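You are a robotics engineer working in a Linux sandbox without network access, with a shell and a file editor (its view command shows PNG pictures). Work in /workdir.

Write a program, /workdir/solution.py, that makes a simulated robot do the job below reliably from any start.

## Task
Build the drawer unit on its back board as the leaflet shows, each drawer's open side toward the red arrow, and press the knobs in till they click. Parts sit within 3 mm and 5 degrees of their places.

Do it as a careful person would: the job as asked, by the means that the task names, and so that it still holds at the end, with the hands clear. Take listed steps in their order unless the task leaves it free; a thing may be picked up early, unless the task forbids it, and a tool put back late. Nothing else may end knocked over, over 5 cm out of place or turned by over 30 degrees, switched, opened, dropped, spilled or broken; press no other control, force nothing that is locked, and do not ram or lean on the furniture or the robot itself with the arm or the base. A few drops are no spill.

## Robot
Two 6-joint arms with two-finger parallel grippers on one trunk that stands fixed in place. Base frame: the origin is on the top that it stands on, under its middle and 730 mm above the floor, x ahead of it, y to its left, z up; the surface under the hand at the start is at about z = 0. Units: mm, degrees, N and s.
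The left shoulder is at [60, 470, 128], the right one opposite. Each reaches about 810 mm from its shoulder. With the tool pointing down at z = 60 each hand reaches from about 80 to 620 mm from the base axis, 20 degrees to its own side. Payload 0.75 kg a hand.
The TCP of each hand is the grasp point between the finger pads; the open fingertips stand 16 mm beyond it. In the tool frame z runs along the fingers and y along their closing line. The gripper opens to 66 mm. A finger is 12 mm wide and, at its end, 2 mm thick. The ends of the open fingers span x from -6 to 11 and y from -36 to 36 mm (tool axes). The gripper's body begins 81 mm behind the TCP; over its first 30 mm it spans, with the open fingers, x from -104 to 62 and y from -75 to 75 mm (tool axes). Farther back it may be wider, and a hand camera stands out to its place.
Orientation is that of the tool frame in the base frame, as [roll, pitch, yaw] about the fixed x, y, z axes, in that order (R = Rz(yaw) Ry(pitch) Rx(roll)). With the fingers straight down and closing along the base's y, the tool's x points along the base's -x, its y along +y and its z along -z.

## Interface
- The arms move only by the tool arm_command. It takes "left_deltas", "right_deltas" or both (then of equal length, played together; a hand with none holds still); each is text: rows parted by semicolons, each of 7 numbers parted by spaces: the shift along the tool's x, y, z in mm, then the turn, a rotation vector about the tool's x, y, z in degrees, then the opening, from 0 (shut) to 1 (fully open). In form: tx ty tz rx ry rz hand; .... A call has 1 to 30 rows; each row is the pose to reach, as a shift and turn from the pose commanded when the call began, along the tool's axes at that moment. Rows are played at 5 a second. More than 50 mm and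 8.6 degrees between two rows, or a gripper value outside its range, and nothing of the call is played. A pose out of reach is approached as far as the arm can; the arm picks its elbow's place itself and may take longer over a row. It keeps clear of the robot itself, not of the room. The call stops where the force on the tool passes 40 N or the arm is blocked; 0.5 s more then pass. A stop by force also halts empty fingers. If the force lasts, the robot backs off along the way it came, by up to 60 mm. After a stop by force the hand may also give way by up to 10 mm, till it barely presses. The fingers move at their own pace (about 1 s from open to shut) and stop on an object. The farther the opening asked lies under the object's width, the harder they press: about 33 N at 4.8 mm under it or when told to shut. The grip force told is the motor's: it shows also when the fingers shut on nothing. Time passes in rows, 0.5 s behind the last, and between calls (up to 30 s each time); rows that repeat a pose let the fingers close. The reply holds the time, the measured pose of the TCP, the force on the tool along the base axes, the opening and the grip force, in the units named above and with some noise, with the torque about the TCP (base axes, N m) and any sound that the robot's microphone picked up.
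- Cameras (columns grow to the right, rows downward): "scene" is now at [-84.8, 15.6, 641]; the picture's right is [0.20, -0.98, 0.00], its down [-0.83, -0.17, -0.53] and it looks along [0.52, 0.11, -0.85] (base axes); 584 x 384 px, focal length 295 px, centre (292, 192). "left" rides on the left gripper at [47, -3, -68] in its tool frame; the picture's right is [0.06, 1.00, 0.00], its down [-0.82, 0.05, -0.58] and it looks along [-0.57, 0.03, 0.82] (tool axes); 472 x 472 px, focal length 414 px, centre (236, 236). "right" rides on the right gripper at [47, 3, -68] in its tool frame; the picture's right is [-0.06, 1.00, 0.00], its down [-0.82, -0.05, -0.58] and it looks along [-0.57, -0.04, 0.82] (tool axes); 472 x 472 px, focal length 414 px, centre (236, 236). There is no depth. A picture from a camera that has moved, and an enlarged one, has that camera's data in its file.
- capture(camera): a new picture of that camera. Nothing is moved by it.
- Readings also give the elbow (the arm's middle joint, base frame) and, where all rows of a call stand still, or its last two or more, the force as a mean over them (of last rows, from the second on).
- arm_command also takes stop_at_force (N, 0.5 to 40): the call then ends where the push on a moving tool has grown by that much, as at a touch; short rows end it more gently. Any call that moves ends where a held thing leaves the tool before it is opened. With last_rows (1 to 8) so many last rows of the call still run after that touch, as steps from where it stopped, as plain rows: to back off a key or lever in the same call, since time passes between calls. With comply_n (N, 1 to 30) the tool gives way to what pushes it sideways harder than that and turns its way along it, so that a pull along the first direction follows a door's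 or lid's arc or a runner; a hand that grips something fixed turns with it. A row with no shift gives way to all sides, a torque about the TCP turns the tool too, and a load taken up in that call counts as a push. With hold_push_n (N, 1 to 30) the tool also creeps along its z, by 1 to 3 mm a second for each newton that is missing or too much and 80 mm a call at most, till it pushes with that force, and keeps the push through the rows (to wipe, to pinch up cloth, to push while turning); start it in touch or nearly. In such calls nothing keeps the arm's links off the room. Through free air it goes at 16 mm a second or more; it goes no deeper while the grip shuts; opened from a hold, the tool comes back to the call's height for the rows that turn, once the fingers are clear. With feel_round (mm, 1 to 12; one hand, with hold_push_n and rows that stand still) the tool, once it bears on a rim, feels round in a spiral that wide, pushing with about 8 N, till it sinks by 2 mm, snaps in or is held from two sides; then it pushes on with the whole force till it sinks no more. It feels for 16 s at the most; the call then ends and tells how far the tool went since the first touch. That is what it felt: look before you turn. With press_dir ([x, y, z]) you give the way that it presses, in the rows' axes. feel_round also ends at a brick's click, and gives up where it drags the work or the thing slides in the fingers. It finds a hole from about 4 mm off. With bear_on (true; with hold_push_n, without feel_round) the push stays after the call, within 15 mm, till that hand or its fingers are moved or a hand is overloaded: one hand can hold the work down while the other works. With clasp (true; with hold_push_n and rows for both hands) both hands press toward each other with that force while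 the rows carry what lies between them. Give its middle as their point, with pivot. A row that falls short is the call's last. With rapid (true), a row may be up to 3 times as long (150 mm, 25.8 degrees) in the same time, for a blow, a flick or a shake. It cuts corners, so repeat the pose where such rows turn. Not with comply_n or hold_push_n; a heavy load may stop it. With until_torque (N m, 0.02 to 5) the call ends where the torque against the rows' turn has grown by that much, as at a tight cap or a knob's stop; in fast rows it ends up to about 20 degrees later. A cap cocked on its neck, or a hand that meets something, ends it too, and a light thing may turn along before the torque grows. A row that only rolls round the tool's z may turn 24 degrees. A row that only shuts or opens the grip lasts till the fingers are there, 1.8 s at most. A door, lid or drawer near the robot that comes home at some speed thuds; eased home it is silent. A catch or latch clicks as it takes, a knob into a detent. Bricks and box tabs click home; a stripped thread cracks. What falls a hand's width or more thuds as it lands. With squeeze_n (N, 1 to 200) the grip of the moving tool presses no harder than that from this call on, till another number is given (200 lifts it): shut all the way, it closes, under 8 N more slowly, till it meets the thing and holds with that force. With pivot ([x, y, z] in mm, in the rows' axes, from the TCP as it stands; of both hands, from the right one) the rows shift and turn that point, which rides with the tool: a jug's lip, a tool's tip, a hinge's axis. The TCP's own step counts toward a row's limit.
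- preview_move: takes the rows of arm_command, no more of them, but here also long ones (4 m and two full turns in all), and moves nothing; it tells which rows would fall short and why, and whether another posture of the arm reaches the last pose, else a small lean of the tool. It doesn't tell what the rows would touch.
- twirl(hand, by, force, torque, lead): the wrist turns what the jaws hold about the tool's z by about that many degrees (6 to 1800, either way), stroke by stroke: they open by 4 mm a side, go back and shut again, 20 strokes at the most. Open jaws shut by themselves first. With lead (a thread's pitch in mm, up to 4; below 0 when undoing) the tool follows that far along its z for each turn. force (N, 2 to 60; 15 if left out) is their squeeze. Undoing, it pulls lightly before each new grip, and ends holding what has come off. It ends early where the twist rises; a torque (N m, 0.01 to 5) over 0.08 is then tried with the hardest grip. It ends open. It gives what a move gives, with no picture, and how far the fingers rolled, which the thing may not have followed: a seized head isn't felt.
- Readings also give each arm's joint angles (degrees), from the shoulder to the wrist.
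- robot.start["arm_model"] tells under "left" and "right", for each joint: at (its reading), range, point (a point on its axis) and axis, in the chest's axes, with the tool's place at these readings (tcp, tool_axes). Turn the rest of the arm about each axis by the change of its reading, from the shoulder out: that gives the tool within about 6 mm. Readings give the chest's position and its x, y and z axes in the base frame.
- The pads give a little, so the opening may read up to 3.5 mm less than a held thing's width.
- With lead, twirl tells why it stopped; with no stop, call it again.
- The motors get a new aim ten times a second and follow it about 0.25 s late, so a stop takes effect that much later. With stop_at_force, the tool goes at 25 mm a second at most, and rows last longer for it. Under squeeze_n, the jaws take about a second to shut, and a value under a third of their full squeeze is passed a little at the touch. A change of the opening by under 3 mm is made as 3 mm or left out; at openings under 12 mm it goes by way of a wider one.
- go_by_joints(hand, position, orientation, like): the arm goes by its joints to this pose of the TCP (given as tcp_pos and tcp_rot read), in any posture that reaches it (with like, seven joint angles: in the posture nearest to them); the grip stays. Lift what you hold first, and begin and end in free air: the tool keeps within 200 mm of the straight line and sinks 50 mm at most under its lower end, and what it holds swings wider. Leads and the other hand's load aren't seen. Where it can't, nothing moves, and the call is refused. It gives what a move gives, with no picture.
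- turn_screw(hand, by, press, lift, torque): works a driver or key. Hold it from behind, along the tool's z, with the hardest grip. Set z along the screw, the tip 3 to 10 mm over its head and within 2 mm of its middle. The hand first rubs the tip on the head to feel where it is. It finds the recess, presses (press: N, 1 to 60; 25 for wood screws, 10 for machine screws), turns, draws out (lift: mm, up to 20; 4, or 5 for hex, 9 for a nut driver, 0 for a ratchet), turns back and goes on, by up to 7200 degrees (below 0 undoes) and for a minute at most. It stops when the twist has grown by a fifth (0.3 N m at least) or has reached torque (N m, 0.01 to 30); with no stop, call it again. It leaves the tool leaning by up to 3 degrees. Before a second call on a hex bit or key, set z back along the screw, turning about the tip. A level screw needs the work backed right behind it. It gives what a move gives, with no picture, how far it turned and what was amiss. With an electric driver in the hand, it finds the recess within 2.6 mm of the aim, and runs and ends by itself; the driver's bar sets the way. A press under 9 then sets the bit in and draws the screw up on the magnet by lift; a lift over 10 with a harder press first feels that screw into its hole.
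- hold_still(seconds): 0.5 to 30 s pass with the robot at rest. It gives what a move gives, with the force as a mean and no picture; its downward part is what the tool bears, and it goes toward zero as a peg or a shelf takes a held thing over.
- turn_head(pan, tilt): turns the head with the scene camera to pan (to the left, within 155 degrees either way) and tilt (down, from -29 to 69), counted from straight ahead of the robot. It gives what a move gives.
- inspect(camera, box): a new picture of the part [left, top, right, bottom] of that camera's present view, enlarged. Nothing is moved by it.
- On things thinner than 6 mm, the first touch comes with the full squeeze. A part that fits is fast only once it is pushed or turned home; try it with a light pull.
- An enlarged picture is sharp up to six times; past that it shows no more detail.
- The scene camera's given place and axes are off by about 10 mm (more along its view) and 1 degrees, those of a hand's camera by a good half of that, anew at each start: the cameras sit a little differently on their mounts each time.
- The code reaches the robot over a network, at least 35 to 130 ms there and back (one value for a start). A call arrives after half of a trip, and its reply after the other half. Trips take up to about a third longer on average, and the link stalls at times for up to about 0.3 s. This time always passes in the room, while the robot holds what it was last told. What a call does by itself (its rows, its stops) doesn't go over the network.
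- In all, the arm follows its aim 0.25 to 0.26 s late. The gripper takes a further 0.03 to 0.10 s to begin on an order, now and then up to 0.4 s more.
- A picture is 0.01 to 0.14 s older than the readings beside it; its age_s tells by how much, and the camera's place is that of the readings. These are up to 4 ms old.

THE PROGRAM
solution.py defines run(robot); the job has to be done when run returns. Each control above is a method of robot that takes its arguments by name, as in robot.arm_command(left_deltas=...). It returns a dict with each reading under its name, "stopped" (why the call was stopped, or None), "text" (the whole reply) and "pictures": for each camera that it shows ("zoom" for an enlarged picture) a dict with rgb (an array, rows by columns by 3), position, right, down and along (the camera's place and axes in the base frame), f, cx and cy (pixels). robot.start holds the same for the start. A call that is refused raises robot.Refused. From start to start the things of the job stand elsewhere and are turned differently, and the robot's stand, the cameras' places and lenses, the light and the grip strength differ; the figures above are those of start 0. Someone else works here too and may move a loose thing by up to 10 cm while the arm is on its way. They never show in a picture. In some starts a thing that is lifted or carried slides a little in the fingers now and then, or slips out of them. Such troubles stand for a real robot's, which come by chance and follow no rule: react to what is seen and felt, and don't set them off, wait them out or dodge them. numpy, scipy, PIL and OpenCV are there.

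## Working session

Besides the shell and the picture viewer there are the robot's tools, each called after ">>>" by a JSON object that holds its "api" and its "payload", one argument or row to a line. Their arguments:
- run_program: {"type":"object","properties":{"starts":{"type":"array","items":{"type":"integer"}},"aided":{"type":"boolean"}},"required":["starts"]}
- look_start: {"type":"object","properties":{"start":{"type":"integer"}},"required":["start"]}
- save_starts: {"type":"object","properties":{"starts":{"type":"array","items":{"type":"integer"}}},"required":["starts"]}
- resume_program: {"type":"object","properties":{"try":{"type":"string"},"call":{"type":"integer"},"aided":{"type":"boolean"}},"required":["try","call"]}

Start 0 reads:
t: 0.0
left_tcp_pos: [376.1, 262.5, 215.2]
left_tcp_rot: [179.6, -0.5, 180.0]
left_contact_force: [0.0, 0.7, -0.2]
left_torque: [0.01, 0.02, 0.03]
left_grip_width: 66.0
left_finger_force: 0.0
left_joint angles: [33.3, 4.0, 0.0, 87.5, -0.1, 89.1, 33.3]
left_elbow: [126.9, 426.1, 422.9]
right_tcp_pos: [343.1, -86.6, 213.9]
right_tcp_rot: [-179.5, -0.5, -179.8]
right_contact_force: [-0.3, -0.6, -0.1]
right_torque: [0.03, -0.02, -0.01]
right_grip_width: 66.0
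right_finger_force: 0.1
right_joint angles: [53.5, 25.2, 0.0, 57.3, 0.1, 98.3, 53.4]
right_elbow: [167.8, -324.0, 374.0]
chest position: [-0.0, -0.1, 128.0]
chest axes: [[1.0, 0.0004, 0.0], [-0.0004, 1.0, 0.0], [0.0, 0.0, 1.0]]
head pan, tilt: [11.7, 58.1]
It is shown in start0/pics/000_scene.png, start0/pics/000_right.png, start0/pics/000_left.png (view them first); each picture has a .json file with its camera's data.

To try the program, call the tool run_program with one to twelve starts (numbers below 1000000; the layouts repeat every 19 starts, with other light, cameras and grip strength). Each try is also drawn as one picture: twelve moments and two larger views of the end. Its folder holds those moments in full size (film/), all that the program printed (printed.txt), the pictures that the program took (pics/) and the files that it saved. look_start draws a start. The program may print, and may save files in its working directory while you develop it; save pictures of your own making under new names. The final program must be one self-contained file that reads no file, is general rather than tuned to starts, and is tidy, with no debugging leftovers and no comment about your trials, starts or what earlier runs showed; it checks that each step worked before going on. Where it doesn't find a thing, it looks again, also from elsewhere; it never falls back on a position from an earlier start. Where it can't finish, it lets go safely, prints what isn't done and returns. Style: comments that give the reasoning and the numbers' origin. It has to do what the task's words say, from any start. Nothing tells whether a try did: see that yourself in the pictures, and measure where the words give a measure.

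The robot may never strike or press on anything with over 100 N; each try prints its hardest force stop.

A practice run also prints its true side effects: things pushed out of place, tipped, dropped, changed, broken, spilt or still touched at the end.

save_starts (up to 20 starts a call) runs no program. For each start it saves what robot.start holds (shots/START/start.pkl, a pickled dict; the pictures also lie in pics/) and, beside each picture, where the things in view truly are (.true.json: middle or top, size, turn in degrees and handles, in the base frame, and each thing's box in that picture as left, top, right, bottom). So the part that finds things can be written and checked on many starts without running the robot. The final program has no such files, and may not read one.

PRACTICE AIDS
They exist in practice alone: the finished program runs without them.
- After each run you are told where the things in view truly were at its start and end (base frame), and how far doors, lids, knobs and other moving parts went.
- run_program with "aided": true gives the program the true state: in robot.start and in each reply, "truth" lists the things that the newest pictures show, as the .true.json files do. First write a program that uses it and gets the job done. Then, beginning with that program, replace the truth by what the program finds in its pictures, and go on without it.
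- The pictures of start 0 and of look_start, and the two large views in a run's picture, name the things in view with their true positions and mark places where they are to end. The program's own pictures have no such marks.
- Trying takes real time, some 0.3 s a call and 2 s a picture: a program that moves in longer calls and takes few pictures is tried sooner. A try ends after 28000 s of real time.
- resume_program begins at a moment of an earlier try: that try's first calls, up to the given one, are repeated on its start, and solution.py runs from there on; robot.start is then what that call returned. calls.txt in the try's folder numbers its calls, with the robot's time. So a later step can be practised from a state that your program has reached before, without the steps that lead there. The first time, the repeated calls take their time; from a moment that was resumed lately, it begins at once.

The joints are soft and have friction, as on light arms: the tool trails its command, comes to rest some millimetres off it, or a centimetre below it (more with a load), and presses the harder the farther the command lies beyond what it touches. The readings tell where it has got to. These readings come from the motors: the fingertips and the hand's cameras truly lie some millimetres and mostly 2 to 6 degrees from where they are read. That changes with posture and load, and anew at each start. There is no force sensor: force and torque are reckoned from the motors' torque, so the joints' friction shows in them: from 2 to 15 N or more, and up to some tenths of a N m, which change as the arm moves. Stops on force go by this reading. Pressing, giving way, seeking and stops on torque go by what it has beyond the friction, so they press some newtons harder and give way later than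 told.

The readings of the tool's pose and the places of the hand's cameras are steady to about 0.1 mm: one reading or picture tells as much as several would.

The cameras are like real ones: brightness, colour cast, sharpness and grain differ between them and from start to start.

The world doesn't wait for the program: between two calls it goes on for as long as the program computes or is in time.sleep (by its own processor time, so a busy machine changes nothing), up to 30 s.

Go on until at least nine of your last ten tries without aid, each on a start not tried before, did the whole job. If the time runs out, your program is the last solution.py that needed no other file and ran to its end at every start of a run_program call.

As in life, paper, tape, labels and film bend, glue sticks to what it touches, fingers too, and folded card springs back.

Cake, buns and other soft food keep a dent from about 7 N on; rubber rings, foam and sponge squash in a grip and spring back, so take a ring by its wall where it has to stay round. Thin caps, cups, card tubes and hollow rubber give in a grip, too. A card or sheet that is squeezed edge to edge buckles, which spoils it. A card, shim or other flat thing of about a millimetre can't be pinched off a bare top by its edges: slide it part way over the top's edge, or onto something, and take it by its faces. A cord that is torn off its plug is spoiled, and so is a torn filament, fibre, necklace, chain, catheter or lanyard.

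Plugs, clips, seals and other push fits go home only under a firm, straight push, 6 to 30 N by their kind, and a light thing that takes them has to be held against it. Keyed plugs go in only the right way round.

```bash
cd /workdir && ls -laR . | head -50 && cat start0/pics/*.json; nproc; free -g; python3 -V
```

```text
.:
total 16
drwxr-xr-x  4 agent agent 4096 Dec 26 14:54 .
drwxr-xr-x 22 root  root  4096 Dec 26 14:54 ..
drwxr-xr-x  2 agent agent 4096 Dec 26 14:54 pics
drwxr-xr-x  3 agent agent 4096 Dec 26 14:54 start0

./pics:
total 8
drwxr-xr-x 2 agent agent 4096 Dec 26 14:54 .
drwxr-xr-x 4 agent agent 4096 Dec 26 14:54 ..

./start0:
total 12
drwxr-xr-x 3 agent agent 4096 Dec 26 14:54 .
drwxr-xr-x 4 agent agent 4096 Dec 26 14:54 ..
drwxr-xr-x 2 agent agent 4096 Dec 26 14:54 pics

./start0/pics:
total 1040
drwxr-xr-x 2 agent agent   4096 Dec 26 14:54 .
drwxr-xr-x 3 agent agent   4096 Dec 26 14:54 ..
-rw-r--r-- 1 agent agent    194 Jan  1  1970 000_left.json
-rw-r--r-- 1 agent agent 350059 Jan  1  1970 000_left.png
-rw-r--r-- 1 agent agent    197 Jan  1  1970 000_right.json
-rw-r--r-- 1 agent agent 322215 Jan  1  1970 000_right.png
-rw-r--r-- 1 agent agent    191 Jan  1  1970 000_scene.json
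-rw-r--r-- 1 agent agent 367726 Jan  1  1970 000_scene.png
{"position": [328.5, 259.9, 285.2], "right": [-0.0593, 0.9982, 0.0082], "down": [0.821, 0.0441, 0.5692], "along": [0.5678, 0.0406, -0.8222], "f": 413.8, "cx": 236.0, "cy": 236.0, "age_s": 0.022}{"position": [297.0, -83.3, 283.6], "right": [0.0579, 0.9983, -0.0094], "down": [0.8211, -0.0423, 0.5692], "along": [0.5678, -0.0407, -0.8221], "f": 413.8, "cx": 236.0, "cy": 236.0, "age_s": 0.018}{"position": [-84.8, 15.6, 641.0], "right": [0.204, -0.979, 0.0], "down": [-0.8307, -0.1731, -0.5291], "along": [0.518, 0.1079, -0.8485], "f": 294.8, "cx": 292.0, "cy": 192.0, "age_s": 0.021}2
               total        used        free      shared  buff/cache   available
Mem:               3           0           3           0           0           3
Swap:              0           0           0
Python 3.13.15
```

View /workdir/start0/pics/000_scene.png

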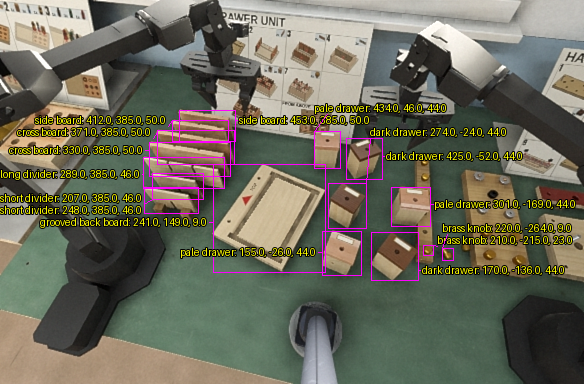

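View /workdir/start0/pics/000_right.png

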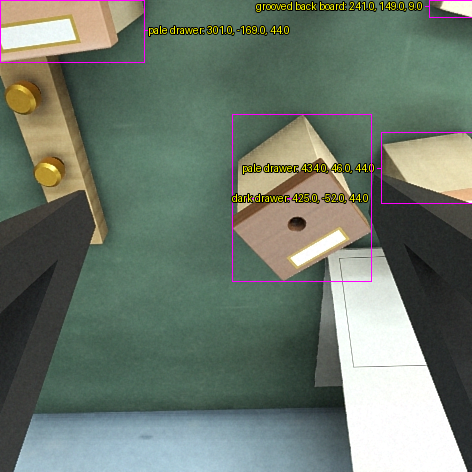

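View /workdir/start0/pics/000_left.png

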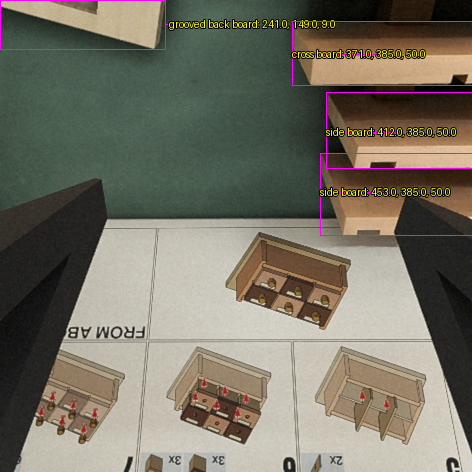

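>>> {"api": "save_starts", "payload": {
  "starts": [0,1,2,3,4,5,6,7,8,9,10,11,12,13,14,15,16,17,18]
}}

```text
shots/0: start.pkl, pics/000_scene.true.json, pics/000_right.true.json, pics/000_left.true.json
shots/1: start.pkl, pics/000_scene.true.json, pics/000_right.true.json, pics/000_left.true.json
shots/2: start.pkl, pics/000_scene.true.json, pics/000_right.true.json, pics/000_left.true.json
shots/3: start.pkl, pics/000_scene.true.json, pics/000_right.true.json, pics/000_left.true.json
shots/4: start.pkl, pics/000_scene.true.json, pics/000_right.true.json, pics/000_left.true.json
shots/5: start.pkl, pics/000_scene.true.json, pics/000_right.true.json, pics/000_left.true.json
shots/6: start.pkl, pics/000_scene.true.json, pics/000_right.true.json, pics/000_left.true.json
shots/7: start.pkl, pics/000_scene.true.json, pics/000_right.true.json, pics/000_left.true.json
shots/8: start.pkl, pics/000_scene.true.json, pics/000_right.true.json, pics/000_left.true.json
shots/9: start.pkl, pics/000_scene.true.json, pics/000_right.true.json, pics/000_left.true.json
shots/10: start.pkl, pics/000_scene.true.json, pics/000_right.true.json, pics/000_left.true.json
shots/11: start.pkl, pics/000_scene.true.json, pics/000_right.true.json, pics/000_left.true.json
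shots/12: start.pkl, pics/000_scene.true.json, pics/000_right.true.json, pics/000_left.true.json
shots/13: start.pkl, pics/000_scene.true.json, pics/000_right.true.json, pics/000_left.true.json
shots/14: start.pkl, pics/000_scene.true.json, pics/000_right.true.json, pics/000_left.true.json
shots/15: start.pkl, pics/000_scene.true.json, pics/000_right.true.json, pics/000_left.true.json
shots/16: start.pkl, pics/000_scene.true.json, pics/000_right.true.json, pics/000_left.true.json
shots/17: start.pkl, pics/000_scene.true.json, pics/000_right.true.json, pics/000_left.true.json
shots/18: start.pkl, pics/000_scene.true.json, pics/000_right.true.json, pics/000_left.true.json
```

```bash
cd /workdir && ls -R shots/0; cat shots/0/pics/000_scene.true.json; echo; python3 -c "
import pickle
d=pickle.load(open('shots/0/start.pkl','rb'))
for k,v in d.items():
    if k=='pictures':
        for c,p in v.items(): print(c,{a:(b if a!='rgb' else b.shape) for a,b in p.items()})
    else: print(k,repr(v))
"; pip list 2>/dev/null
```

```text
shots/0:
pics
start.pkl

shots/0/pics:
000_left.json
000_left.png
000_left.true.json
000_right.json
000_right.png
000_right.true.json
000_scene.json
000_scene.png
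000_scene.true.json
{"time_s": 0.0, "things": [{"name": "grooved back board", "centre": [241.0, 149.0, 9.0], "size": [230.0, 185.0, 18.0], "yaw": -15.0, "tilt": 0, "foot_top_z": [0.0, 18.0], "box": [213, 164, 325, 272]}, {"name": "short divider", "centre": [207.0, 385.0, 46.0], "size": [109.0, 6.0, 75.0], "yaw": -90.0, "tilt": 0, "foot_top_z": [8.0, 83.0], "box": [144, 187, 198, 213]}, {"name": "short divider", "centre": [248.0, 385.0, 46.0], "size": [109.0, 6.0, 75.0], "yaw": -90.0, "tilt": 0, "foot_top_z": [8.0, 83.0], "box": [152, 173, 203, 199]}, {"name": "long divider", "centre": [289.0, 385.0, 46.0], "size": [193.0, 6.0, 75.0], "yaw": -90.0, "tilt": 0, "foot_top_z": [8.0, 83.0], "box": [143, 157, 224, 188]}, {"name": "cross board", "centre": [330.0, 385.0, 50.0], "size": [193.0, 12.0, 83.0], "yaw": -90.0, "tilt": 0, "foot_top_z": [8.0, 91.0], "box": [149, 142, 230, 176]}, {"name": "cross board", "centre": [371.0, 385.0, 50.0], "size": [193.0, 12.0, 83.0], "yaw": -90.0, "tilt": 0, "foot_top_z": [8.0, 91.0], "box": [157, 130, 234, 164]}, {"name": "side board", "centre": [412.0, 385.0, 50.0], "size": [142.0, 12.0, 83.0], "yaw": -90.0, "tilt": 0, "foot_top_z": [8.0, 91.0], "box": [172, 120, 228, 141]}, {"name": "side board", "centre": [453.0, 385.0, 50.0], "size": [142.0, 12.0, 83.0], "yaw": -90.0, "tilt": 0, "foot_top_z": [8.0, 91.0], "box": [179, 110, 235, 141]}, {"name": "pale drawer", "centre": [155.0, -26.0, 44.0], "size": [61.0, 51.0, 88.0], "yaw": -102.0, "tilt": 0, "foot_top_z": [0.0, 89.0], "box": [322, 231, 361, 275]}, {"name": "dark drawer", "centre": [170.0, -136.0, 44.0], "size": [61.0, 51.0, 88.0], "yaw": -119.0, "tilt": 0, "foot_top_z": [0.0, 89.0], "box": [371, 232, 418, 280]}, {"name": "pale drawer", "centre": [301.0, -169.0, 44.0], "size": [61.0, 51.0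, 88.0], "yaw": -86.0, "tilt": 0, "foot_top_z": [0.0, 89.0], "box": [391, 187, 430, 226]}, {"name": "dark drawer", "centre": [274.0, -24.0, 44.0], "size": [61.0, 51.0, 88.0], "yaw": -114.0, "tilt": 0, "foot_top_z": [0.0, 89.0], "box": [328, 183, 366, 228]}, {"name": "pale drawer", "centre": [434.0, 46.0, 44.0], "size": [61.0, 51.0, 88.0], "yaw": -83.0, "tilt": 0, "foot_top_z": [0.0, 89.0], "box": [314, 131, 340, 168]}, {"name": "dark drawer", "centre": [425.0, -52.0, 44.0], "size": [61.0, 51.0, 88.0], "yaw": -55.0, "tilt": 0, "foot_top_z": [0.0, 89.0], "box": [346, 138, 382, 179]}, {"name": "brass knob", "centre": [210.0, -215.0, 23.0], "size": [18.0, 18.0, 26.0], "yaw": 90.0, "tilt": 0, "foot_top_z": [10.0, 36.0], "box": [423, 245, 433, 255]}, {"name": "brass knob", "centre": [220.0, -264.0, 9.0], "size": [18.0, 18.0, 26.0], "yaw": 30.0, "tilt": 90, "foot_top_z": [0.0, 18.0], "box": [442, 248, 453, 260]}]}
stopped None
text 't: 0.0\nleft_tcp_pos: [376.1, 262.5, 215.2]\nleft_tcp_rot: [179.6, -0.5, 180.0]\nleft_contact_force: [0.0, 0.7, -0.2]\nleft_torque: [0.01, 0.02, 0.03]\nleft_grip_width: 66.0\nleft_finger_force: 0.0\nleft_joint angles: [33.3, 4.0, 0.0, 87.5, -0.1, 89.1, 33.3]\nleft_elbow: [126.9, 426.1, 422.9]\nright_tcp_pos: [343.1, -86.6, 213.9]\nright_tcp_rot: [-179.5, -0.5, -179.8]\nright_contact_force: [-0.3, -0.6, -0.1]\nright_torque: [0.03, -0.02, -0.01]\nright_grip_width: 66.0\nright_finger_force: 0.1\nright_joint angles: [53.5, 25.2, 0.0, 57.3, 0.1, 98.3, 53.4]\nright_elbow: [167.8, -324.0, 374.0]\nchest position: [-0.0, -0.1, 128.0]\nchest axes: [[1.0, 0.0004, 0.0], [-0.0004, 1.0, 0.0], [0.0, 0.0, 1.0]]\nhead pan, tilt: [11.7, 58.1]'
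t 0.0
left_tcp_pos [376.1, 262.5, 215.2]
left_tcp_rot [179.6, -0.5, 180.0]
left_contact_force [0.0, 0.7, -0.2]
left_torque [0.01, 0.02, 0.03]
left_grip_width 66.0
left_finger_force 0.0
left_joint angles [33.3, 4.0, 0.0, 87.5, -0.1, 89.1, 33.3]
left_elbow [126.9, 426.1, 422.9]
right_tcp_pos [343.1, -86.6, 213.9]
right_tcp_rot [-179.5, -0.5, -179.8]
right_contact_force [-0.3, -0.6, -0.1]
right_torque [0.03, -0.02, -0.01]
right_grip_width 66.0
right_finger_force 0.1
right_joint angles [53.5, 25.2, 0.0, 57.3, 0.1, 98.3, 53.4]
right_elbow [167.8, -324.0, 374.0]
chest position [-0.0, -0.1, 128.0]
chest axes [[1.0, 0.0004, 0.0], [-0.0004, 1.0, 0.0], [0.0, 0.0, 1.0]]
head pan, tilt [11.7, 58.1]
scene {'position': array([-84.8,  15.6, 641. ]), 'right': array([ 0.204, -0.979,  0.   ]), 'down': array([-0.8307, -0.1731, -0.5291]), 'along': array([ 0.518 ,  0.1079, -0.8485]), 'f': 294.8, 'cx': 292.0, 'cy': 192.0, 'age_s': 0.021, 'rgb': (384, 584, 3)}
right {'position': array([297. , -83.3, 283.6]), 'right': array([ 0.0579,  0.9983, -0.0094]), 'down': array([ 0.8211, -0.0423,  0.5692]), 'along': array([ 0.5678, -0.0407, -0.8221]), 'f': 413.8, 'cx': 236.0, 'cy': 236.0, 'age_s': 0.018, 'rgb': (472, 472, 3)}
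left {'position': array([328.5, 259.9, 285.2]), 'right': array([-0.0593,  0.9982,  0.0082]), 'down': array([0.821 , 0.0441, 0.5692]), 'along': array([ 0.5678,  0.0406, -0.8222]), 'f': 413.8, 'cx': 236.0, 'cy': 236.0, 'age_s': 0.022, 'rgb': (472, 472, 3)}
arm_model {'left': {'at': [33.3, 4.04, 0.0, 87.51, -0.06, 89.1, 33.25], 'range': [[-175.0, 175.0], [-104.0, 70.0], [0.0, 0.0], [2.0, 178.0], [-175.0, 175.0], [-105.0, 126.0], [-175.0, 175.0]], 'point': [[60.0, 470.0, -48.0], [60.0, 470.0, 0.0], [60.0, 470.0, 0.0], [127.3, 425.8, 295.1], [294.4, 316.0, 289.7], [378.0, 261.1, 287.0], [377.1, 261.9, 182.3]], 'axis': [[0.0, 0.0, -1.0], [0.549, 0.8358, 0.0], [0.0, 0.0, 0.0], [0.549, 0.8358, 0.0], [-0.8355, 0.5488, 0.027], [0.549, 0.8358, 0.0011], [0.0088, -0.007, 0.9999]], 'slides': [False, False, False, False, False, False, False], 'tcp': [376.3, 262.6, 87.3], 'tool_axes': [[-1.0, 0.0, 0.008], [0.0001, 1.0, 0.007], [-0.008, 0.007, -0.9999]]}, 'right': {'at': [53.53, 25.17, 0.0, 57.28, 0.08, 98.29, 53.36], 'range': [[-175.0, 175.0], [-104.0, 70.0], [0.0, 0.0], [2.0, 178.0], [-175.0, 175.0], [-105.0, 126.0], [-175.0, 175.0]], 'point': [[60.0, -470.0, -48.0], [60.0, -470.0, 0.0], [60.0, -470.0, 0.0], [167.9, -324.1, 246.2], [285.7, -164.6, 272.5], [344.7, -84.9, 285.6], [343.7, -85.9, 180.9]], 'axis': [[0.0, 0.0, 1.0], [-0.8042, 0.5944, 0.0], [0.0, 0.0, 0.0], [-0.8042, 0.5944, 0.0], [0.5893, 0.7972, 0.1314], [-0.8043, 0.5943, 0.0013], [-0.0087, -0.0096, -0.9999]], 'slides': [False, False, False, False, False, False, False], 'tcp': [343.0, -86.8, 85.9], 'tool_axes': [[-1.0, -0.0023, 0.008], [-0.0024, 1.0, -0.0096], [-0.008, -0.0096, -0.9999]]}}
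```

```bash
cd /workdir && mkdir -p tmp && cat > summ.py <<'E'
import json,pickle,numpy as np
from PIL import Image
for s in range(19):
    d=pickle.load(open(f'shots/{s}/start.pkl','rb'))
    print('---',s,d['left_tcp_pos'],d['right_tcp_pos'],d['head pan, tilt'],d['chest position'],d['pictures']['scene']['position'],d['pictures']['scene']['f'],d['pictures']['left']['f'],d['pictures']['right']['f'])
    seen={}
    for c in ['scene','left','right']:
        for t in json.load(open(f'shots/{s}/pics/000_{c}.true.json'))['things']:
            seen[(t['name'],tuple(t['centre']))]=t
    for t in seen.values():
        print('   ',t['name'],t['centre'],t['size'],t['yaw'],t['tilt'],t['foot_top_z'],{k:v for k,v in t.items() if k not in('name','centre','size','yaw','tilt','foot_top_z','box')})
ims=[Image.open(f'shots/{s}/pics/000_scene.png') for s in range(19)]
for k in range(0,19,6):
    M=Image.new('RGB',(584*3,384*2))
    for i,im in enumerate(ims[k:k+6]): M.paste(im,((i%3)*584,(i//3)*384))
    M.save(f'tmp/m{k}.png')
E
python3 summ.py | head -150
```

```text
--- 0 [376.1, 262.5, 215.2] [343.1, -86.6, 213.9] [11.7, 58.1] [-0.0, -0.1, 128.0] [-84.8  15.6 641. ] 294.8 413.8 413.8
    grooved back board [241.0, 149.0, 9.0] [230.0, 185.0, 18.0] -15.0 0 [0.0, 18.0] {}
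    short divider [207.0, 385.0, 46.0] [109.0, 6.0, 75.0] -90.0 0 [8.0, 83.0] {}
    short divider [248.0, 385.0, 46.0] [109.0, 6.0, 75.0] -90.0 0 [8.0, 83.0] {}
    long divider [289.0, 385.0, 46.0] [193.0, 6.0, 75.0] -90.0 0 [8.0, 83.0] {}
    cross board [330.0, 385.0, 50.0] [193.0, 12.0, 83.0] -90.0 0 [8.0, 91.0] {}
    cross board [371.0, 385.0, 50.0] [193.0, 12.0, 83.0] -90.0 0 [8.0, 91.0] {}
    side board [412.0, 385.0, 50.0] [142.0, 12.0, 83.0] -90.0 0 [8.0, 91.0] {}
    side board [453.0, 385.0, 50.0] [142.0, 12.0, 83.0] -90.0 0 [8.0, 91.0] {}
    pale drawer [155.0, -26.0, 44.0] [61.0, 51.0, 88.0] -102.0 0 [0.0, 89.0] {}
    dark drawer [170.0, -136.0, 44.0] [61.0, 51.0, 88.0] -119.0 0 [0.0, 89.0] {}
    pale drawer [301.0, -169.0, 44.0] [61.0, 51.0, 88.0] -86.0 0 [0.0, 89.0] {}
    dark drawer [274.0, -24.0, 44.0] [61.0, 51.0, 88.0] -114.0 0 [0.0, 89.0] {}
    pale drawer [434.0, 46.0, 44.0] [61.0, 51.0, 88.0] -83.0 0 [0.0, 89.0] {}
    dark drawer [425.0, -52.0, 44.0] [61.0, 51.0, 88.0] -55.0 0 [0.0, 89.0] {}
    brass knob [210.0, -215.0, 23.0] [18.0, 18.0, 26.0] 90.0 0 [10.0, 36.0] {}
    brass knob [220.0, -264.0, 9.0] [18.0, 18.0, 26.0] 30.0 90 [0.0, 18.0] {}
--- 1 [300.2, 188.6, 278.0] [287.8, -32.2, 213.3] [9.1, 59.7] [-0.1, -0.0, 127.9] [-86.4  11.8 638.9] 287.4 413.8 413.8
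    grooved back board [235.0, 129.0, 9.0] [230.0, 185.0, 18.0] -173.0 0 [0.0, 18.0] {}
    short divider [207.0, 385.0, 46.0] [109.0, 6.0, 75.0] -90.0 0 [8.0, 83.0] {}
    short divider [248.0, 385.0, 46.0] [109.0, 6.0, 75.0] -90.0 0 [8.0, 83.0] {}
    long divider [289.0, 385.0, 46.0] [193.0, 6.0, 75.0] -90.0 0 [8.0, 83.0] {}
    cross board [330.0, 385.0, 50.0] [193.0, 12.0, 83.0] -90.0 0 [8.0, 91.0] {}
    cross board [371.0, 385.0, 50.0] [193.0, 12.0, 83.0] -90.0 0 [8.0, 91.0] {}
    side board [412.0, 385.0, 50.0] [142.0, 12.0, 83.0] -90.0 0 [8.0, 91.0] {}
    side board [453.0, 385.0, 50.0] [142.0, 12.0, 83.0] -90.0 0 [8.0, 91.0] {}
    pale drawer [212.0, -47.0, 44.0] [61.0, 51.0, 88.0] -94.0 0 [0.0, 89.0] {}
    dark drawer [135.0, -109.0, 44.0] [61.0, 51.0, 88.0] -101.0 0 [0.0, 89.0] {}
    pale drawer [262.0, -151.0, 44.0] [61.0, 51.0, 88.0] -121.0 0 [0.0, 89.0] {}
    dark drawer [300.0, -35.0, 44.0] [61.0, 51.0, 88.0] -55.0 0 [0.0, 89.0] {}
    pale drawer [435.0, 23.0, 44.0] [61.0, 51.0, 88.0] -76.0 0 [0.0, 89.0] {}
    dark drawer [463.0, -159.0, 44.0] [61.0, 51.0, 88.0] -96.0 0 [0.0, 89.0] {}
    brass knob [169.0, -244.0, 9.0] [18.0, 18.0, 26.0] -54.0 90 [0.0, 18.0] {}
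    brass knob [165.0, -281.0, 9.0] [18.0, 18.0, 26.0] 92.0 90 [0.0, 18.0] {}
--- 2 [370.4, 195.3, 214.8] [346.6, -74.6, 239.6] [10.6, 57.3] [0.2, -0.0, 127.9] [-83.5  14.3 642.1] 225.3 413.8 413.8
    grooved back board [252.0, 99.0, 9.0] [230.0, 185.0, 18.0] -87.0 0 [0.0, 18.0] {}
    short divider [207.0, 335.0, 46.0] [109.0, 6.0, 75.0] -90.0 0 [8.0, 83.0] {}
    short divider [248.0, 335.0, 46.0] [109.0, 6.0, 75.0] -90.0 0 [8.0, 83.0] {}
    long divider [289.0, 335.0, 46.0] [193.0, 6.0, 75.0] -90.0 0 [8.0, 83.0] {}
    cross board [330.0, 335.0, 50.0] [193.0, 12.0, 83.0] -90.0 0 [8.0, 91.0] {}
    cross board [371.0, 335.0, 50.0] [193.0, 12.0, 83.0] -90.0 0 [8.0, 91.0] {}
    side board [412.0, 335.0, 50.0] [142.0, 12.0, 83.0] -90.0 0 [8.0, 91.0] {}
    side board [453.0, 335.0, 50.0] [142.0, 12.0, 83.0] -90.0 0 [8.0, 91.0] {}
    pale drawer [121.0, -76.0, 44.0] [61.0, 51.0, 88.0] 32.0 0 [0.0, 89.0] {}
    dark drawer [212.0, -161.0, 44.0] [61.0, 51.0, 88.0] -76.0 0 [0.0, 89.0] {}
    pale drawer [335.0, -203.0, 44.0] [61.0, 51.0, 88.0] -83.0 0 [0.0, 89.0] {}
    dark drawer [318.0, -110.0, 44.0] [61.0, 51.0, 88.0] -90.0 0 [0.0, 89.0] {}
    pale drawer [420.0, 6.0, 44.0] [61.0, 51.0, 88.0] -89.0 0 [0.0, 89.0] {}
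    dark drawer [420.0, -93.0, 44.0] [61.0, 51.0, 88.0] -115.0 0 [0.0, 89.0] {}
    brass knob [210.0, -265.0, 23.0] [18.0, 18.0, 26.0] 90.0 0 [10.0, 36.0] {}
    brass knob [207.0, -336.0, 9.0] [18.0, 18.0, 26.0] -4.0 90 [0.0, 18.0] {}
--- 3 [364.6, 205.1, 213.4] [350.0, -54.6, 211.9] [8.2, 61.3] [0.2, 0.1, 128.0] [-88.4  10.2 636.8] 283.4 413.8 413.8
    grooved back board [317.0, 131.0, 9.0] [230.0, 185.0, 18.0] -76.0 0 [0.0, 18.0] {}
    short divider [207.0, 385.0, 46.0] [109.0, 6.0, 75.0] -90.0 0 [8.0, 83.0] {}
    short divider [248.0, 385.0, 46.0] [109.0, 6.0, 75.0] -90.0 0 [8.0, 83.0] {}
    long divider [289.0, 385.0, 46.0] [193.0, 6.0, 75.0] -90.0 0 [8.0, 83.0] {}
    cross board [330.0, 385.0, 50.0] [193.0, 12.0, 83.0] -90.0 0 [8.0, 91.0] {}
    cross board [371.0, 385.0, 50.0] [193.0, 12.0, 83.0] -90.0 0 [8.0, 91.0] {}
    side board [412.0, 385.0, 50.0] [142.0, 12.0, 83.0] -90.0 0 [8.0, 91.0] {}
    side board [453.0, 385.0, 50.0] [142.0, 12.0, 83.0] -90.0 0 [8.0, 91.0] {}
    pale drawer [111.0, 35.0, 44.0] [61.0, 51.0, 88.0] -71.0 0 [0.0, 89.0] {}
    dark drawer [98.0, -83.0, 44.0] [61.0, 51.0, 88.0] 20.0 0 [0.0, 89.0] {}
    pale drawer [232.0, -109.0, 44.0] [61.0, 51.0, 88.0] -104.0 0 [0.0, 89.0] {}
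    dark drawer [332.0, -86.0, 44.0] [61.0, 51.0, 88.0] -108.0 0 [0.0, 89.0] {}
    pale drawer [420.0, -55.0, 44.0] [61.0, 51.0, 88.0] -96.0 0 [0.0, 89.0] {}
    dark drawer [420.0, -152.0, 44.0] [61.0, 51.0, 88.0] -98.0 0 [0.0, 89.0] {}
    brass knob [210.0, -215.0, 23.0] [18.0, 18.0, 26.0] 90.0 0 [10.0, 36.0] {}
    brass knob [161.0, -257.0, 9.0] [18.0, 18.0, 26.0] -119.0 90 [0.0, 18.0] {}
--- 4 [363.9, 207.2, 214.5] [328.6, -132.4, 235.9] [-3.8, 53.6] [0.1, -0.1, 127.9] [-77.7  -5.5 647.1] 240.0 413.8 413.8
    grooved back board [295.0, 89.0, 9.0] [230.0, 185.0, 18.0] -173.0 0 [0.0, 18.0] {}
    short divider [207.0, 335.0, 46.0] [109.0, 6.0, 75.0] -90.0 0 [8.0, 83.0] {}
    short divider [248.0, 335.0, 46.0] [109.0, 6.0, 75.0] -90.0 0 [8.0, 83.0] {}
    long divider [289.0, 335.0, 46.0] [193.0, 6.0, 75.0] -90.0 0 [8.0, 83.0] {}
    cross board [330.0, 335.0, 50.0] [193.0, 12.0, 83.0] -90.0 0 [8.0, 91.0] {}
    cross board [371.0, 335.0, 50.0] [193.0, 12.0, 83.0] -90.0 0 [8.0, 91.0] {}
    side board [412.0, 335.0, 50.0] [142.0, 12.0, 83.0] -90.0 0 [8.0, 91.0] {}
    side board [453.0, 335.0, 50.0] [142.0, 12.0, 83.0] -90.0 0 [8.0, 91.0] {}
    pale drawer [121.0, -80.0, 44.0] [61.0, 51.0, 88.0] -117.0 0 [0.0, 89.0] {}
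    dark drawer [175.0, -204.0, 44.0] [61.0, 51.0, 88.0] -93.0 0 [0.0, 89.0] {}
    pale drawer [322.0, -219.0, 44.0] [61.0, 51.0, 88.0] -85.0 0 [0.0, 89.0] {}
    dark drawer [298.0, -89.0, 44.0] [61.0, 51.0, 88.0] -64.0 0 [0.0, 89.0] {}
    pale drawer [406.0, -75.0, 44.0] [61.0, 51.0, 88.0] -94.0 0 [0.0, 89.0] {}
    dark drawer [407.0, -178.0, 44.0] [61.0, 51.0, 88.0] -97.0 0 [0.0, 89.0] {}
    brass knob [210.0, -265.0, 23.0] [18.0, 18.0, 26.0] 90.0 0 [10.0, 36.0] {}
    brass knob [152.0, -302.0, 9.0] [18.0, 18.0, 26.0] 153.0 90 [0.0, 18.0] {}
--- 5 [302.1, 184.3, 243.0] [340.2, -97.9, 213.9] [9.5, 59.5] [-0.2, 0.1, 128.1] [-86.2  12.3 639.1] 289.2 413.8 413.8
    grooved back board [207.0, 114.0, 9.0] [230.0, 185.0, 18.0] -1.0 0 [0.0, 18.0] {}
    short divider [207.0, 385.0, 46.0] [109.0, 6.0, 75.0] -90.0 0 [8.0, 83.0] {}
    short divider [248.0, 385.0, 46.0] [109.0, 6.0, 75.0] -90.0 0 [8.0, 83.0] {}
    long divider [289.0, 385.0, 46.0] [193.0, 6.0, 75.0] -90.0 0 [8.0, 83.0] {}
    cross board [330.0, 385.0, 50.0] [193.0, 12.0, 83.0] -90.0 0 [8.0, 91.0] {}
    cross board [371.0, 385.0, 50.0] [193.0, 12.0, 83.0] -90.0 0 [8.0, 91.0] {}
    side board [412.0, 385.0, 50.0] [142.0, 12.0, 83.0] -90.0 0 [8.0, 91.0] {}
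    side board [453.0, 385.0, 50.0] [142.0, 12.0, 83.0] -90.0 0 [8.0, 91.0] {}
    pale drawer [229.0, -49.0, 44.0] [61.0, 51.0, 88.0] -85.0 0 [0.0, 89.0] {}
    dark drawer [125.0, -79.0, 44.0] [61.0, 51.0, 88.0] -62.0 0 [0.0, 89.0] {}
    pale drawer [291.0, -165.0, 44.0] [61.0, 51.0, 88.0] -106.0 0 [0.0, 89.0] {}
    dark drawer [380.0, 28.0, 44.0] [61.0, 51.0, 88.0] -75.0 0 [0.0, 89.0] {}
    pale drawer [480.0, -43.0, 44.0] [61.0, 51.0, 88.0] -119.0 0 [0.0, 89.0] {}
    dark drawer [361.0, -62.0, 44.0] [61.0, 51.0, 88.0] 4.0 0 [0.0, 89.0] {}
    brass knob [210.0, -215.0, 23.0] [18.0, 18.0, 26.0] 90.0 0 [10.0, 36.0] {}
    brass knob [273.0, -297.0, 9.0] [18.0, 18.0, 26.0] 46.0 90 [0.0, 18.0] {}
--- 6 [374.1, 188.0, 215.0] [336.2, -111.2, 214.3] [2.7, 58.1] [0.0, 0.0, 128.0] [-83.3   3.7 641. ] 254.1 413.8 413.8
    grooved back board [281.0, 117.0, 9.0] [230.0, 185.0, 18.0] -4.0 0 [0.0, 18.0] {}
    short divider [207.0, 335.0, 46.0] [109.0, 6.0, 75.0] -90.0 0 [8.0, 83.0] {}
    short divider [248.0, 335.0, 46.0] [109.0, 6.0, 75.0] -90.0 0 [8.0, 83.0] {}
    long divider [289.0, 335.0, 46.0] [193.0, 6.0, 75.0] -90.0 0 [8.0, 83.0] {}
    cross board [330.0, 335.0, 50.0] [193.0, 12.0, 83.0] -90.0 0 [8.0, 91.0] {}
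    cross board [371.0, 335.0, 50.0] [193.0, 12.0, 83.0] -90.0 0 [8.0, 91.0] {}
    side board [412.0, 335.0, 50.0] [142.0, 12.0, 83.0] -90.0 0 [8.0, 91.0] {}
    side board [453.0, 335.0, 50.0] [142.0, 12.0, 83.0] -90.0 0 [8.0, 91.0] {}
    pale drawer [203.0, -82.0, 44.0] [61.0, 51.0, 88.0] -76.0 0 [0.0, 89.0] {}
    dark drawer [112.0, -100.0, 44.0] [61.0, 51.0, 88.0] -99.0 0 [0.0, 89.0] {}
    pale drawer [322.0, -188.0, 44.0] [61.0, 51.0, 88.0] -76.0 0 [0.0, 89.0] {}
    dark drawer [307.0, -38.0, 44.0] [61.0, 51.0, 88.0] -99.0 0 [0.0, 89.0] {}
    pale drawer [417.0, -43.0, 44.0] [61.0, 51.0, 88.0] 51.0 0 [0.0, 89.0] {}
    dark drawer [529.0, -135.0, 44.0] [61.0, 51.0, 88.0] -107.0 0 [0.0, 89.0] {}
    brass knob [173.0, -293.0, 9.0] [18.0, 18.0, 26.0] 68.0 90 [0.0, 18.0] {}
    brass knob [178.0, -336.0, 9.0] [18.0, 18.0, 26.0] 175.0 90 [0.0, 18.0] {}
--- 7 [356.3, 274.4, 214.0] [282.6, -64.7, 256.1] [16.9, 59.3] [0.0, -0.1, 128.0] [-88.   21.9 639.4] 286.0 413.8 413.8
    grooved back board [318.0, 129.0, 9.0] [230.0, 185.0, 18.0] -93.0 0 [0.0, 18.0] {}
    short divider [207.0, 385.0, 46.0] [109.0, 6.0, 75.0] -90.0 0 [8.0, 83.0] {}
    short divider [248.0, 385.0, 46.0] [109.0, 6.0, 75.0] -90.0 0 [8.0, 83.0] {}
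    long divider [289.0, 385.0, 46.0] [193.0, 6.0, 75.0] -90.0 0 [8.0, 83.0] {}
    cross board [330.0, 385.0, 50.0] [193.0, 12.0, 83.0] -90.0 0 [8.0, 91.0] {}
    cross board [371.0, 385.0, 50.0] [193.0, 12.0, 83.0] -90.0 0 [8.0, 91.0] {}
    side board [412.0, 385.0, 50.0] [142.0, 12.0, 83.0] -90.0 0 [8.0, 91.0] {}
    side board [453.0, 385.0, 50.0] [142.0, 12.0, 83.0] -90.0 0 [8.0, 91.0] {}
    pale drawer [168.0, 64.0, 44.0] [61.0, 51.0, 88.0] -94.0 0 [0.0, 89.0] {}
    dark drawer [176.0, -92.0, 44.0] [61.0, 51.0, 88.0] -109.0 0 [0.0, 89.0] {}
    pale drawer [335.0, -156.0, 44.0] [61.0, 51.0, 88.0] 59.0 0 [0.0, 89.0] {}
    dark drawer [269.0, -58.0, 44.0] [61.0, 51.0, 88.0] -113.0 0 [0.0, 89.0] {}
    pale drawer [375.0, -54.0, 44.0] [61.0, 51.0, 88.0] -105.0 0 [0.0, 89.0] {}
    dark drawer [469.0, -148.0, 44.0] [61.0, 51.0, 88.0] -92.0 0 [0.0, 89.0] {}
    brass knob [210.0, -215.0, 23.0] [18.0, 18.0, 26.0] 90.0 0 [10.0, 36.0] {}
    brass knob [215.0, -290.0, 9.0] [18.0, 18.0, 26.0] -114.0 90 [0.0, 18.0] {}
--- 8 [393.9, 267.5, 214.4] [335.2, -114.8, 238.8] [17.5, 64.7] [0.1, -0.0, 127.9] [-95.6  20.3 632.7] 275.3 413.8 413.8
    grooved back board [252.0, 132.0, 9.0] [230.0, 185.0, 18.0] 6.0 0 [0.0, 18.0] {}
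    short divider [207.0, 385.0, 46.0] [109.0, 6.0, 75.0] -90.0 0 [8.0, 83.0] {}
    short divider [248.0, 385.0, 46.0] [109.0, 6.0, 75.0] -90.0 0 [8.0, 83.0] {}
    long divider [289.0, 385.0, 46.0] [193.0, 6.0, 75.0] -90.0 0 [8.0, 83.0] {}
    cross board [330.0, 385.0, 50.0] [193.0, 12.0, 83.0] -90.0 0 [8.0, 91.0] {}
    cross board [371.0, 385.0, 50.0] [193.0, 12.0, 83.0] -90.0 0 [8.0, 91.0] {}
    side board [412.0, 385.0, 50.0] [142.0, 12.0, 83.0] -90.0 0 [8.0, 91.0] {}
    side board [453.0, 385.0, 50.0] [142.0, 12.0, 83.0] -90.0 0 [8.0, 91.0] {}
    pale drawer [166.0, -57.0, 44.0] [61.0, 51.0, 88.0] -85.0 0 [0.0, 89.0] {}
    dark drawer [209.0, -146.0, 44.0] [61.0, 51.0, 88.0] -117.0 0 [0.0, 89.0] {}
    pale drawer [317.0, -153.0, 44.0] [61.0, 51.0, 88.0] -119.0 0 [0.0, 89.0] {}
    dark drawer [240.0, -24.0, 44.0] [61.0, 51.0, 88.0] -91.0 0 [0.0, 89.0] {}
    pale drawer [362.0, -51.0, 44.0] [61.0, 51.0, 88.0] -111.0 0 [0.0, 89.0] {}Traceback (most recent call last):
  File "/workdir/summ.py", line 11, in <module>
    print('   ',t['name'],t['centre'],t['size'],t['yaw'],t['tilt'],t['foot_top_z'],{k:v for k,v in t.items() if k not in('name','centre','size','yaw','tilt','foot_top_z','box')})
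    ~~~~~^^^^^^^^^^^^^^^^^^^^^^^^^^^^^^^^^^^^^^^^^^^^^^^^^^^^^^^^^^^^^^^^^^^^^^^^^^^^^^^^^^^^^^^^^^^^^^^^^^^^^^^^^^^^^^^^^^^^^^^^^^^^^^^^^^^^^^^^^^^^^^^^^^^^^^^^^^^^^^^^^^^^^^^^^
BrokenPipeError: [Errno 32] Broken pipe
```

View /workdir/tmp/m0.png

```text
The path /workdir/tmp/m0.png does not exist. Please provide a valid path.
```

```bash
cd /workdir && python3 summ.py > tmp/summ.txt; grep -E -- '---|back board|knob|long div' tmp/summ.txt | cut -c1-130 | tail -58; grep drawer tmp/summ.txt | awk '{print $3,$4,$9}' | tr -d '[,' | tail -66 | paste - - - - - -
```

```text
    long divider [289.0, 385.0, 46.0] [193.0, 6.0, 75.0] -90.0 0 [8.0, 83.0] {}
    brass knob [210.0, -215.0, 23.0] [18.0, 18.0, 26.0] 90.0 0 [10.0, 36.0] {}
    brass knob [215.0, -290.0, 9.0] [18.0, 18.0, 26.0] -114.0 90 [0.0, 18.0] {}
--- 8 [393.9, 267.5, 214.4] [335.2, -114.8, 238.8] [17.5, 64.7] [0.1, -0.0, 127.9] [-95.6  20.3 632.7] 275.3 413.8 413.8
    grooved back board [252.0, 132.0, 9.0] [230.0, 185.0, 18.0] 6.0 0 [0.0, 18.0] {}
    long divider [289.0, 385.0, 46.0] [193.0, 6.0, 75.0] -90.0 0 [8.0, 83.0] {}
    brass knob [137.0, -272.0, 9.0] [18.0, 18.0, 26.0] 132.0 90 [0.0, 18.0] {}
    brass knob [175.0, -271.0, 9.0] [18.0, 18.0, 26.0] -155.0 90 [0.0, 18.0] {}
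--- 9 [307.4, 176.0, 250.3] [334.8, -114.8, 214.3] [8.1, 58.5] [0.1, -0.1, 127.9] [-84.6  10.7 640.5] 246.5 413.8 413.8
    grooved back board [273.0, 118.0, 9.0] [230.0, 185.0, 18.0] -174.0 0 [0.0, 18.0] {}
    long divider [289.0, 385.0, 46.0] [193.0, 6.0, 75.0] -90.0 0 [8.0, 83.0] {}
    brass knob [210.0, -215.0, 23.0] [18.0, 18.0, 26.0] 90.0 0 [10.0, 36.0] {}
    brass knob [230.0, -298.0, 9.0] [18.0, 18.0, 26.0] 16.0 90 [0.0, 18.0] {}
--- 10 [366.5, 202.4, 214.3] [332.4, -121.1, 213.6] [4.8, 52.4] [-0.0, -0.3, 128.0] [-76.4   7.  649. ] 254.2 413.8 413.8
    grooved back board [222.0, 91.0, 9.0] [230.0, 185.0, 18.0] -12.0 0 [0.0, 18.0] {}
    long divider [289.0, 335.0, 46.0] [193.0, 6.0, 75.0] -90.0 0 [8.0, 83.0] {}
    brass knob [210.0, -265.0, 23.0] [18.0, 18.0, 26.0] 90.0 0 [10.0, 36.0] {}
    brass knob [218.0, -306.0, 9.0] [18.0, 18.0, 26.0] 46.0 90 [0.0, 18.0] {}
--- 11 [321.0, 150.4, 280.0] [277.7, -83.6, 263.3] [19.3, 59.5] [0.0, -0.1, 127.9] [-89.3  24.8 639.1] 247.5 413.8 413.8
    grooved back board [275.0, 127.0, 9.0] [230.0, 185.0, 18.0] -92.0 0 [0.0, 18.0] {}
    long divider [289.0, 385.0, 46.0] [193.0, 6.0, 75.0] -90.0 0 [8.0, 83.0] {}
    brass knob [210.0, -215.0, 23.0] [18.0, 18.0, 26.0] 90.0 0 [10.0, 36.0] {}
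    brass knob [180.0, -292.0, 9.0] [18.0, 18.0, 26.0] -57.0 90 [0.0, 18.0] {}
--- 12 [309.9, 335.6, 341.5] [396.1, -469.7, 204.7] [24.2, 62.3] [-0.1, -0.0, 128.1] [-95.3  29.1 635.5] 284.6 413.8 413.8
    grooved back board [270.0, 236.0, 9.0] [230.0, 185.0, 18.0] 149.0 0 [0.0, 18.0] {}
    long divider [289.0, 485.0, 46.0] [193.0, 6.0, 75.0] -90.0 0 [8.0, 83.0] {}
    brass knob [210.0, -115.0, 23.0] [18.0, 18.0, 26.0] 90.0 0 [10.0, 36.0] {}
    brass knob [198.0, -206.0, 9.0] [18.0, 18.0, 26.0] 109.0 90 [0.0, 18.0] {}
--- 13 [306.3, 178.5, 247.7] [346.9, -70.6, 213.6] [5.6, 59.7] [-0.0, 0.0, 128.1] [-85.7   7.2 638.9] 243.7 413.8 413.8
    grooved back board [257.0, 164.0, 9.0] [230.0, 185.0, 18.0] 7.0 0 [0.0, 18.0] {}
    long divider [289.0, 385.0, 46.0] [193.0, 6.0, 75.0] -90.0 0 [8.0, 83.0] {}
    brass knob [155.0, -254.0, 9.0] [18.0, 18.0, 26.0] 63.0 90 [0.0, 18.0] {}
    brass knob [201.0, -301.0, 9.0] [18.0, 18.0, 26.0] 37.0 90 [0.0, 18.0] {}
--- 14 [334.2, 117.8, 213.9] [376.6, -182.1, 214.4] [9.7, 55.2] [0.2, -0.1, 128.1] [-80.7  13.5 644.9] 284.2 413.8 413.8
    grooved back board [186.0, 55.0, 9.0] [230.0, 185.0, 18.0] 3.0 0 [0.0, 18.0] {}
    long divider [289.0, 335.0, 46.0] [193.0, 6.0, 75.0] -90.0 0 [8.0, 83.0] {}
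    brass knob [173.0, -281.0, 9.0] [18.0, 18.0, 26.0] -132.0 90 [0.0, 18.0] {}
    brass knob [168.0, -322.0, 9.0] [18.0, 18.0, 26.0] -7.0 90 [0.0, 18.0] {}
--- 15 [343.4, 87.6, 212.4] [289.3, -205.0, 301.7] [7.7, 57.3] [-0.0, -0.1, 128.1] [-82.9  10.4 642.2] 275.2 413.8 413.8
    grooved back board [274.0, 12.0, 9.0] [230.0, 185.0, 18.0] -94.0 0 [0.0, 18.0] {}
    long divider [289.0, 285.0, 46.0] [193.0, 6.0, 75.0] -90.0 0 [8.0, 83.0] {}
    brass knob [210.0, -315.0, 23.0] [18.0, 18.0, 26.0] 90.0 0 [10.0, 36.0] {}
    brass knob [222.0, -363.0, 9.0] [18.0, 18.0, 26.0] 61.0 90 [0.0, 18.0] {}
--- 16 [335.6, 113.7, 261.3] [285.0, -211.1, 290.8] [-6.5, 55.3] [0.0, -0.0, 127.9] [-80.2  -9.2 644.8] 259.0 413.8 413.8
    grooved back board [311.0, 40.0, 9.0] [230.0, 185.0, 18.0] -87.0 0 [0.0, 18.0] {}
    long divider [289.0, 285.0, 46.0] [193.0, 6.0, 75.0] -90.0 0 [8.0, 83.0] {}
    brass knob [210.0, -315.0, 23.0] [18.0, 18.0, 26.0] 90.0 0 [10.0, 36.0] {}
    brass knob [169.0, -365.0, 9.0] [18.0, 18.0, 26.0] 123.0 90 [0.0, 18.0] {}
--- 17 [285.5, 210.0, 284.0] [345.4, -75.4, 212.8] [10.4, 58.6] [0.1, -0.0, 128.0] [-85.1  13.7 640.3] 291.6 413.8 413.8
    grooved back board [345.0, 156.0, 9.0] [230.0, 185.0, 18.0] -90.0 0 [0.0, 18.0] {}
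    long divider [289.0, 385.0, 46.0] [193.0, 6.0, 75.0] -90.0 0 [8.0, 83.0] {}
    brass knob [210.0, -215.0, 23.0] [18.0, 18.0, 26.0] 90.0 0 [10.0, 36.0] {}
    brass knob [148.0, -289.0, 9.0] [18.0, 18.0, 26.0] -173.0 90 [0.0, 18.0] {}
--- 18 [304.0, 182.5, 283.6] [348.2, -63.8, 212.5] [7.8, 62.2] [0.1, 0.2, 128.2] [-89.6   9.6 635.6] 230.5 413.8 413.8
    grooved back board [190.0, 158.0, 9.0] [230.0, 185.0, 18.0] -168.0 0 [0.0, 18.0] {}
    long divider [289.0, 385.0, 46.0] [193.0, 6.0, 75.0] -90.0 0 [8.0, 83.0] {}
    brass knob [173.0, -246.0, 9.0] [18.0, 18.0, 26.0] -96.0 90 [0.0, 18.0] {}
    brass knob [250.0, -300.0, 9.0] [18.0, 18.0, 26.0] 39.0 90 [0.0, 18.0] {}
166.0 -57.0 -85.0	209.0 -146.0 -117.0	317.0 -153.0 -119.0	240.0 -24.0 -91.0	362.0 -51.0 -111.0	413.0 -153.0 -88.0
239.0 -60.0 -90.0	169.0 -149.0 -71.0	264.0 -168.0 -95.0	317.0 -82.0 -65.0	401.0 -60.0 97.0	418.0 -151.0 -92.0
160.0 -81.0 -83.0	139.0 -199.0 -103.0	226.0 -191.0 -59.0	290.0 -96.0 -120.0	395.0 -81.0 -81.0	415.0 -180.0 -99.0
218.0 -58.0 -92.0	119.0 -101.0 -109.0	309.0 -141.0 -69.0	304.0 -41.0 -100.0	393.0 -51.0 -75.0	409.0 -166.0 -88.0
30.0 166.0 -55.0	151.0 -21.0 -79.0	304.0 -44.0 -82.0	274.0 39.0 -85.0	389.0 32.0 -93.0	399.0 -59.0 -93.0
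235.0 -38.0 -74.0	175.0 -175.0 62.0	328.0 -135.0 -82.0	326.0 -29.0 -98.0	426.0 -39.0 -97.0	450.0 -133.0 -88.0
215.0 -117.0 -87.0	211.0 -207.0 -84.0	307.0 -183.0 -91.0	293.0 -100.0 -73.0	383.0 -40.0 -117.0	375.0 -175.0 -89.0
107.0 -63.0 -67.0	171.0 -234.0 -76.0	344.0 -241.0 -76.0	290.0 -156.0 -96.0	431.0 -128.0 -58.0	432.0 -240.0 162.0
136.0 -147.0 -117.0	240.0 -246.0 -89.0	321.0 -264.0 -79.0	327.0 -134.0 -65.0	446.0 -140.0 -90.0	521.0 -228.0 180.0
142.0 -3.0 -58.0	153.0 -123.0 -68.0	284.0 -143.0 -104.0	303.0 -49.0 -69.0	412.0 -60.0 -103.0	473.0 -143.0 -91.0
204.0 -25.0 -94.0	203.0 -130.0 -83.0	325.0 -151.0 -65.0	372.0 38.0 -90.0	342.0 -56.0 -78.0	450.0 -97.0 -100.0
```

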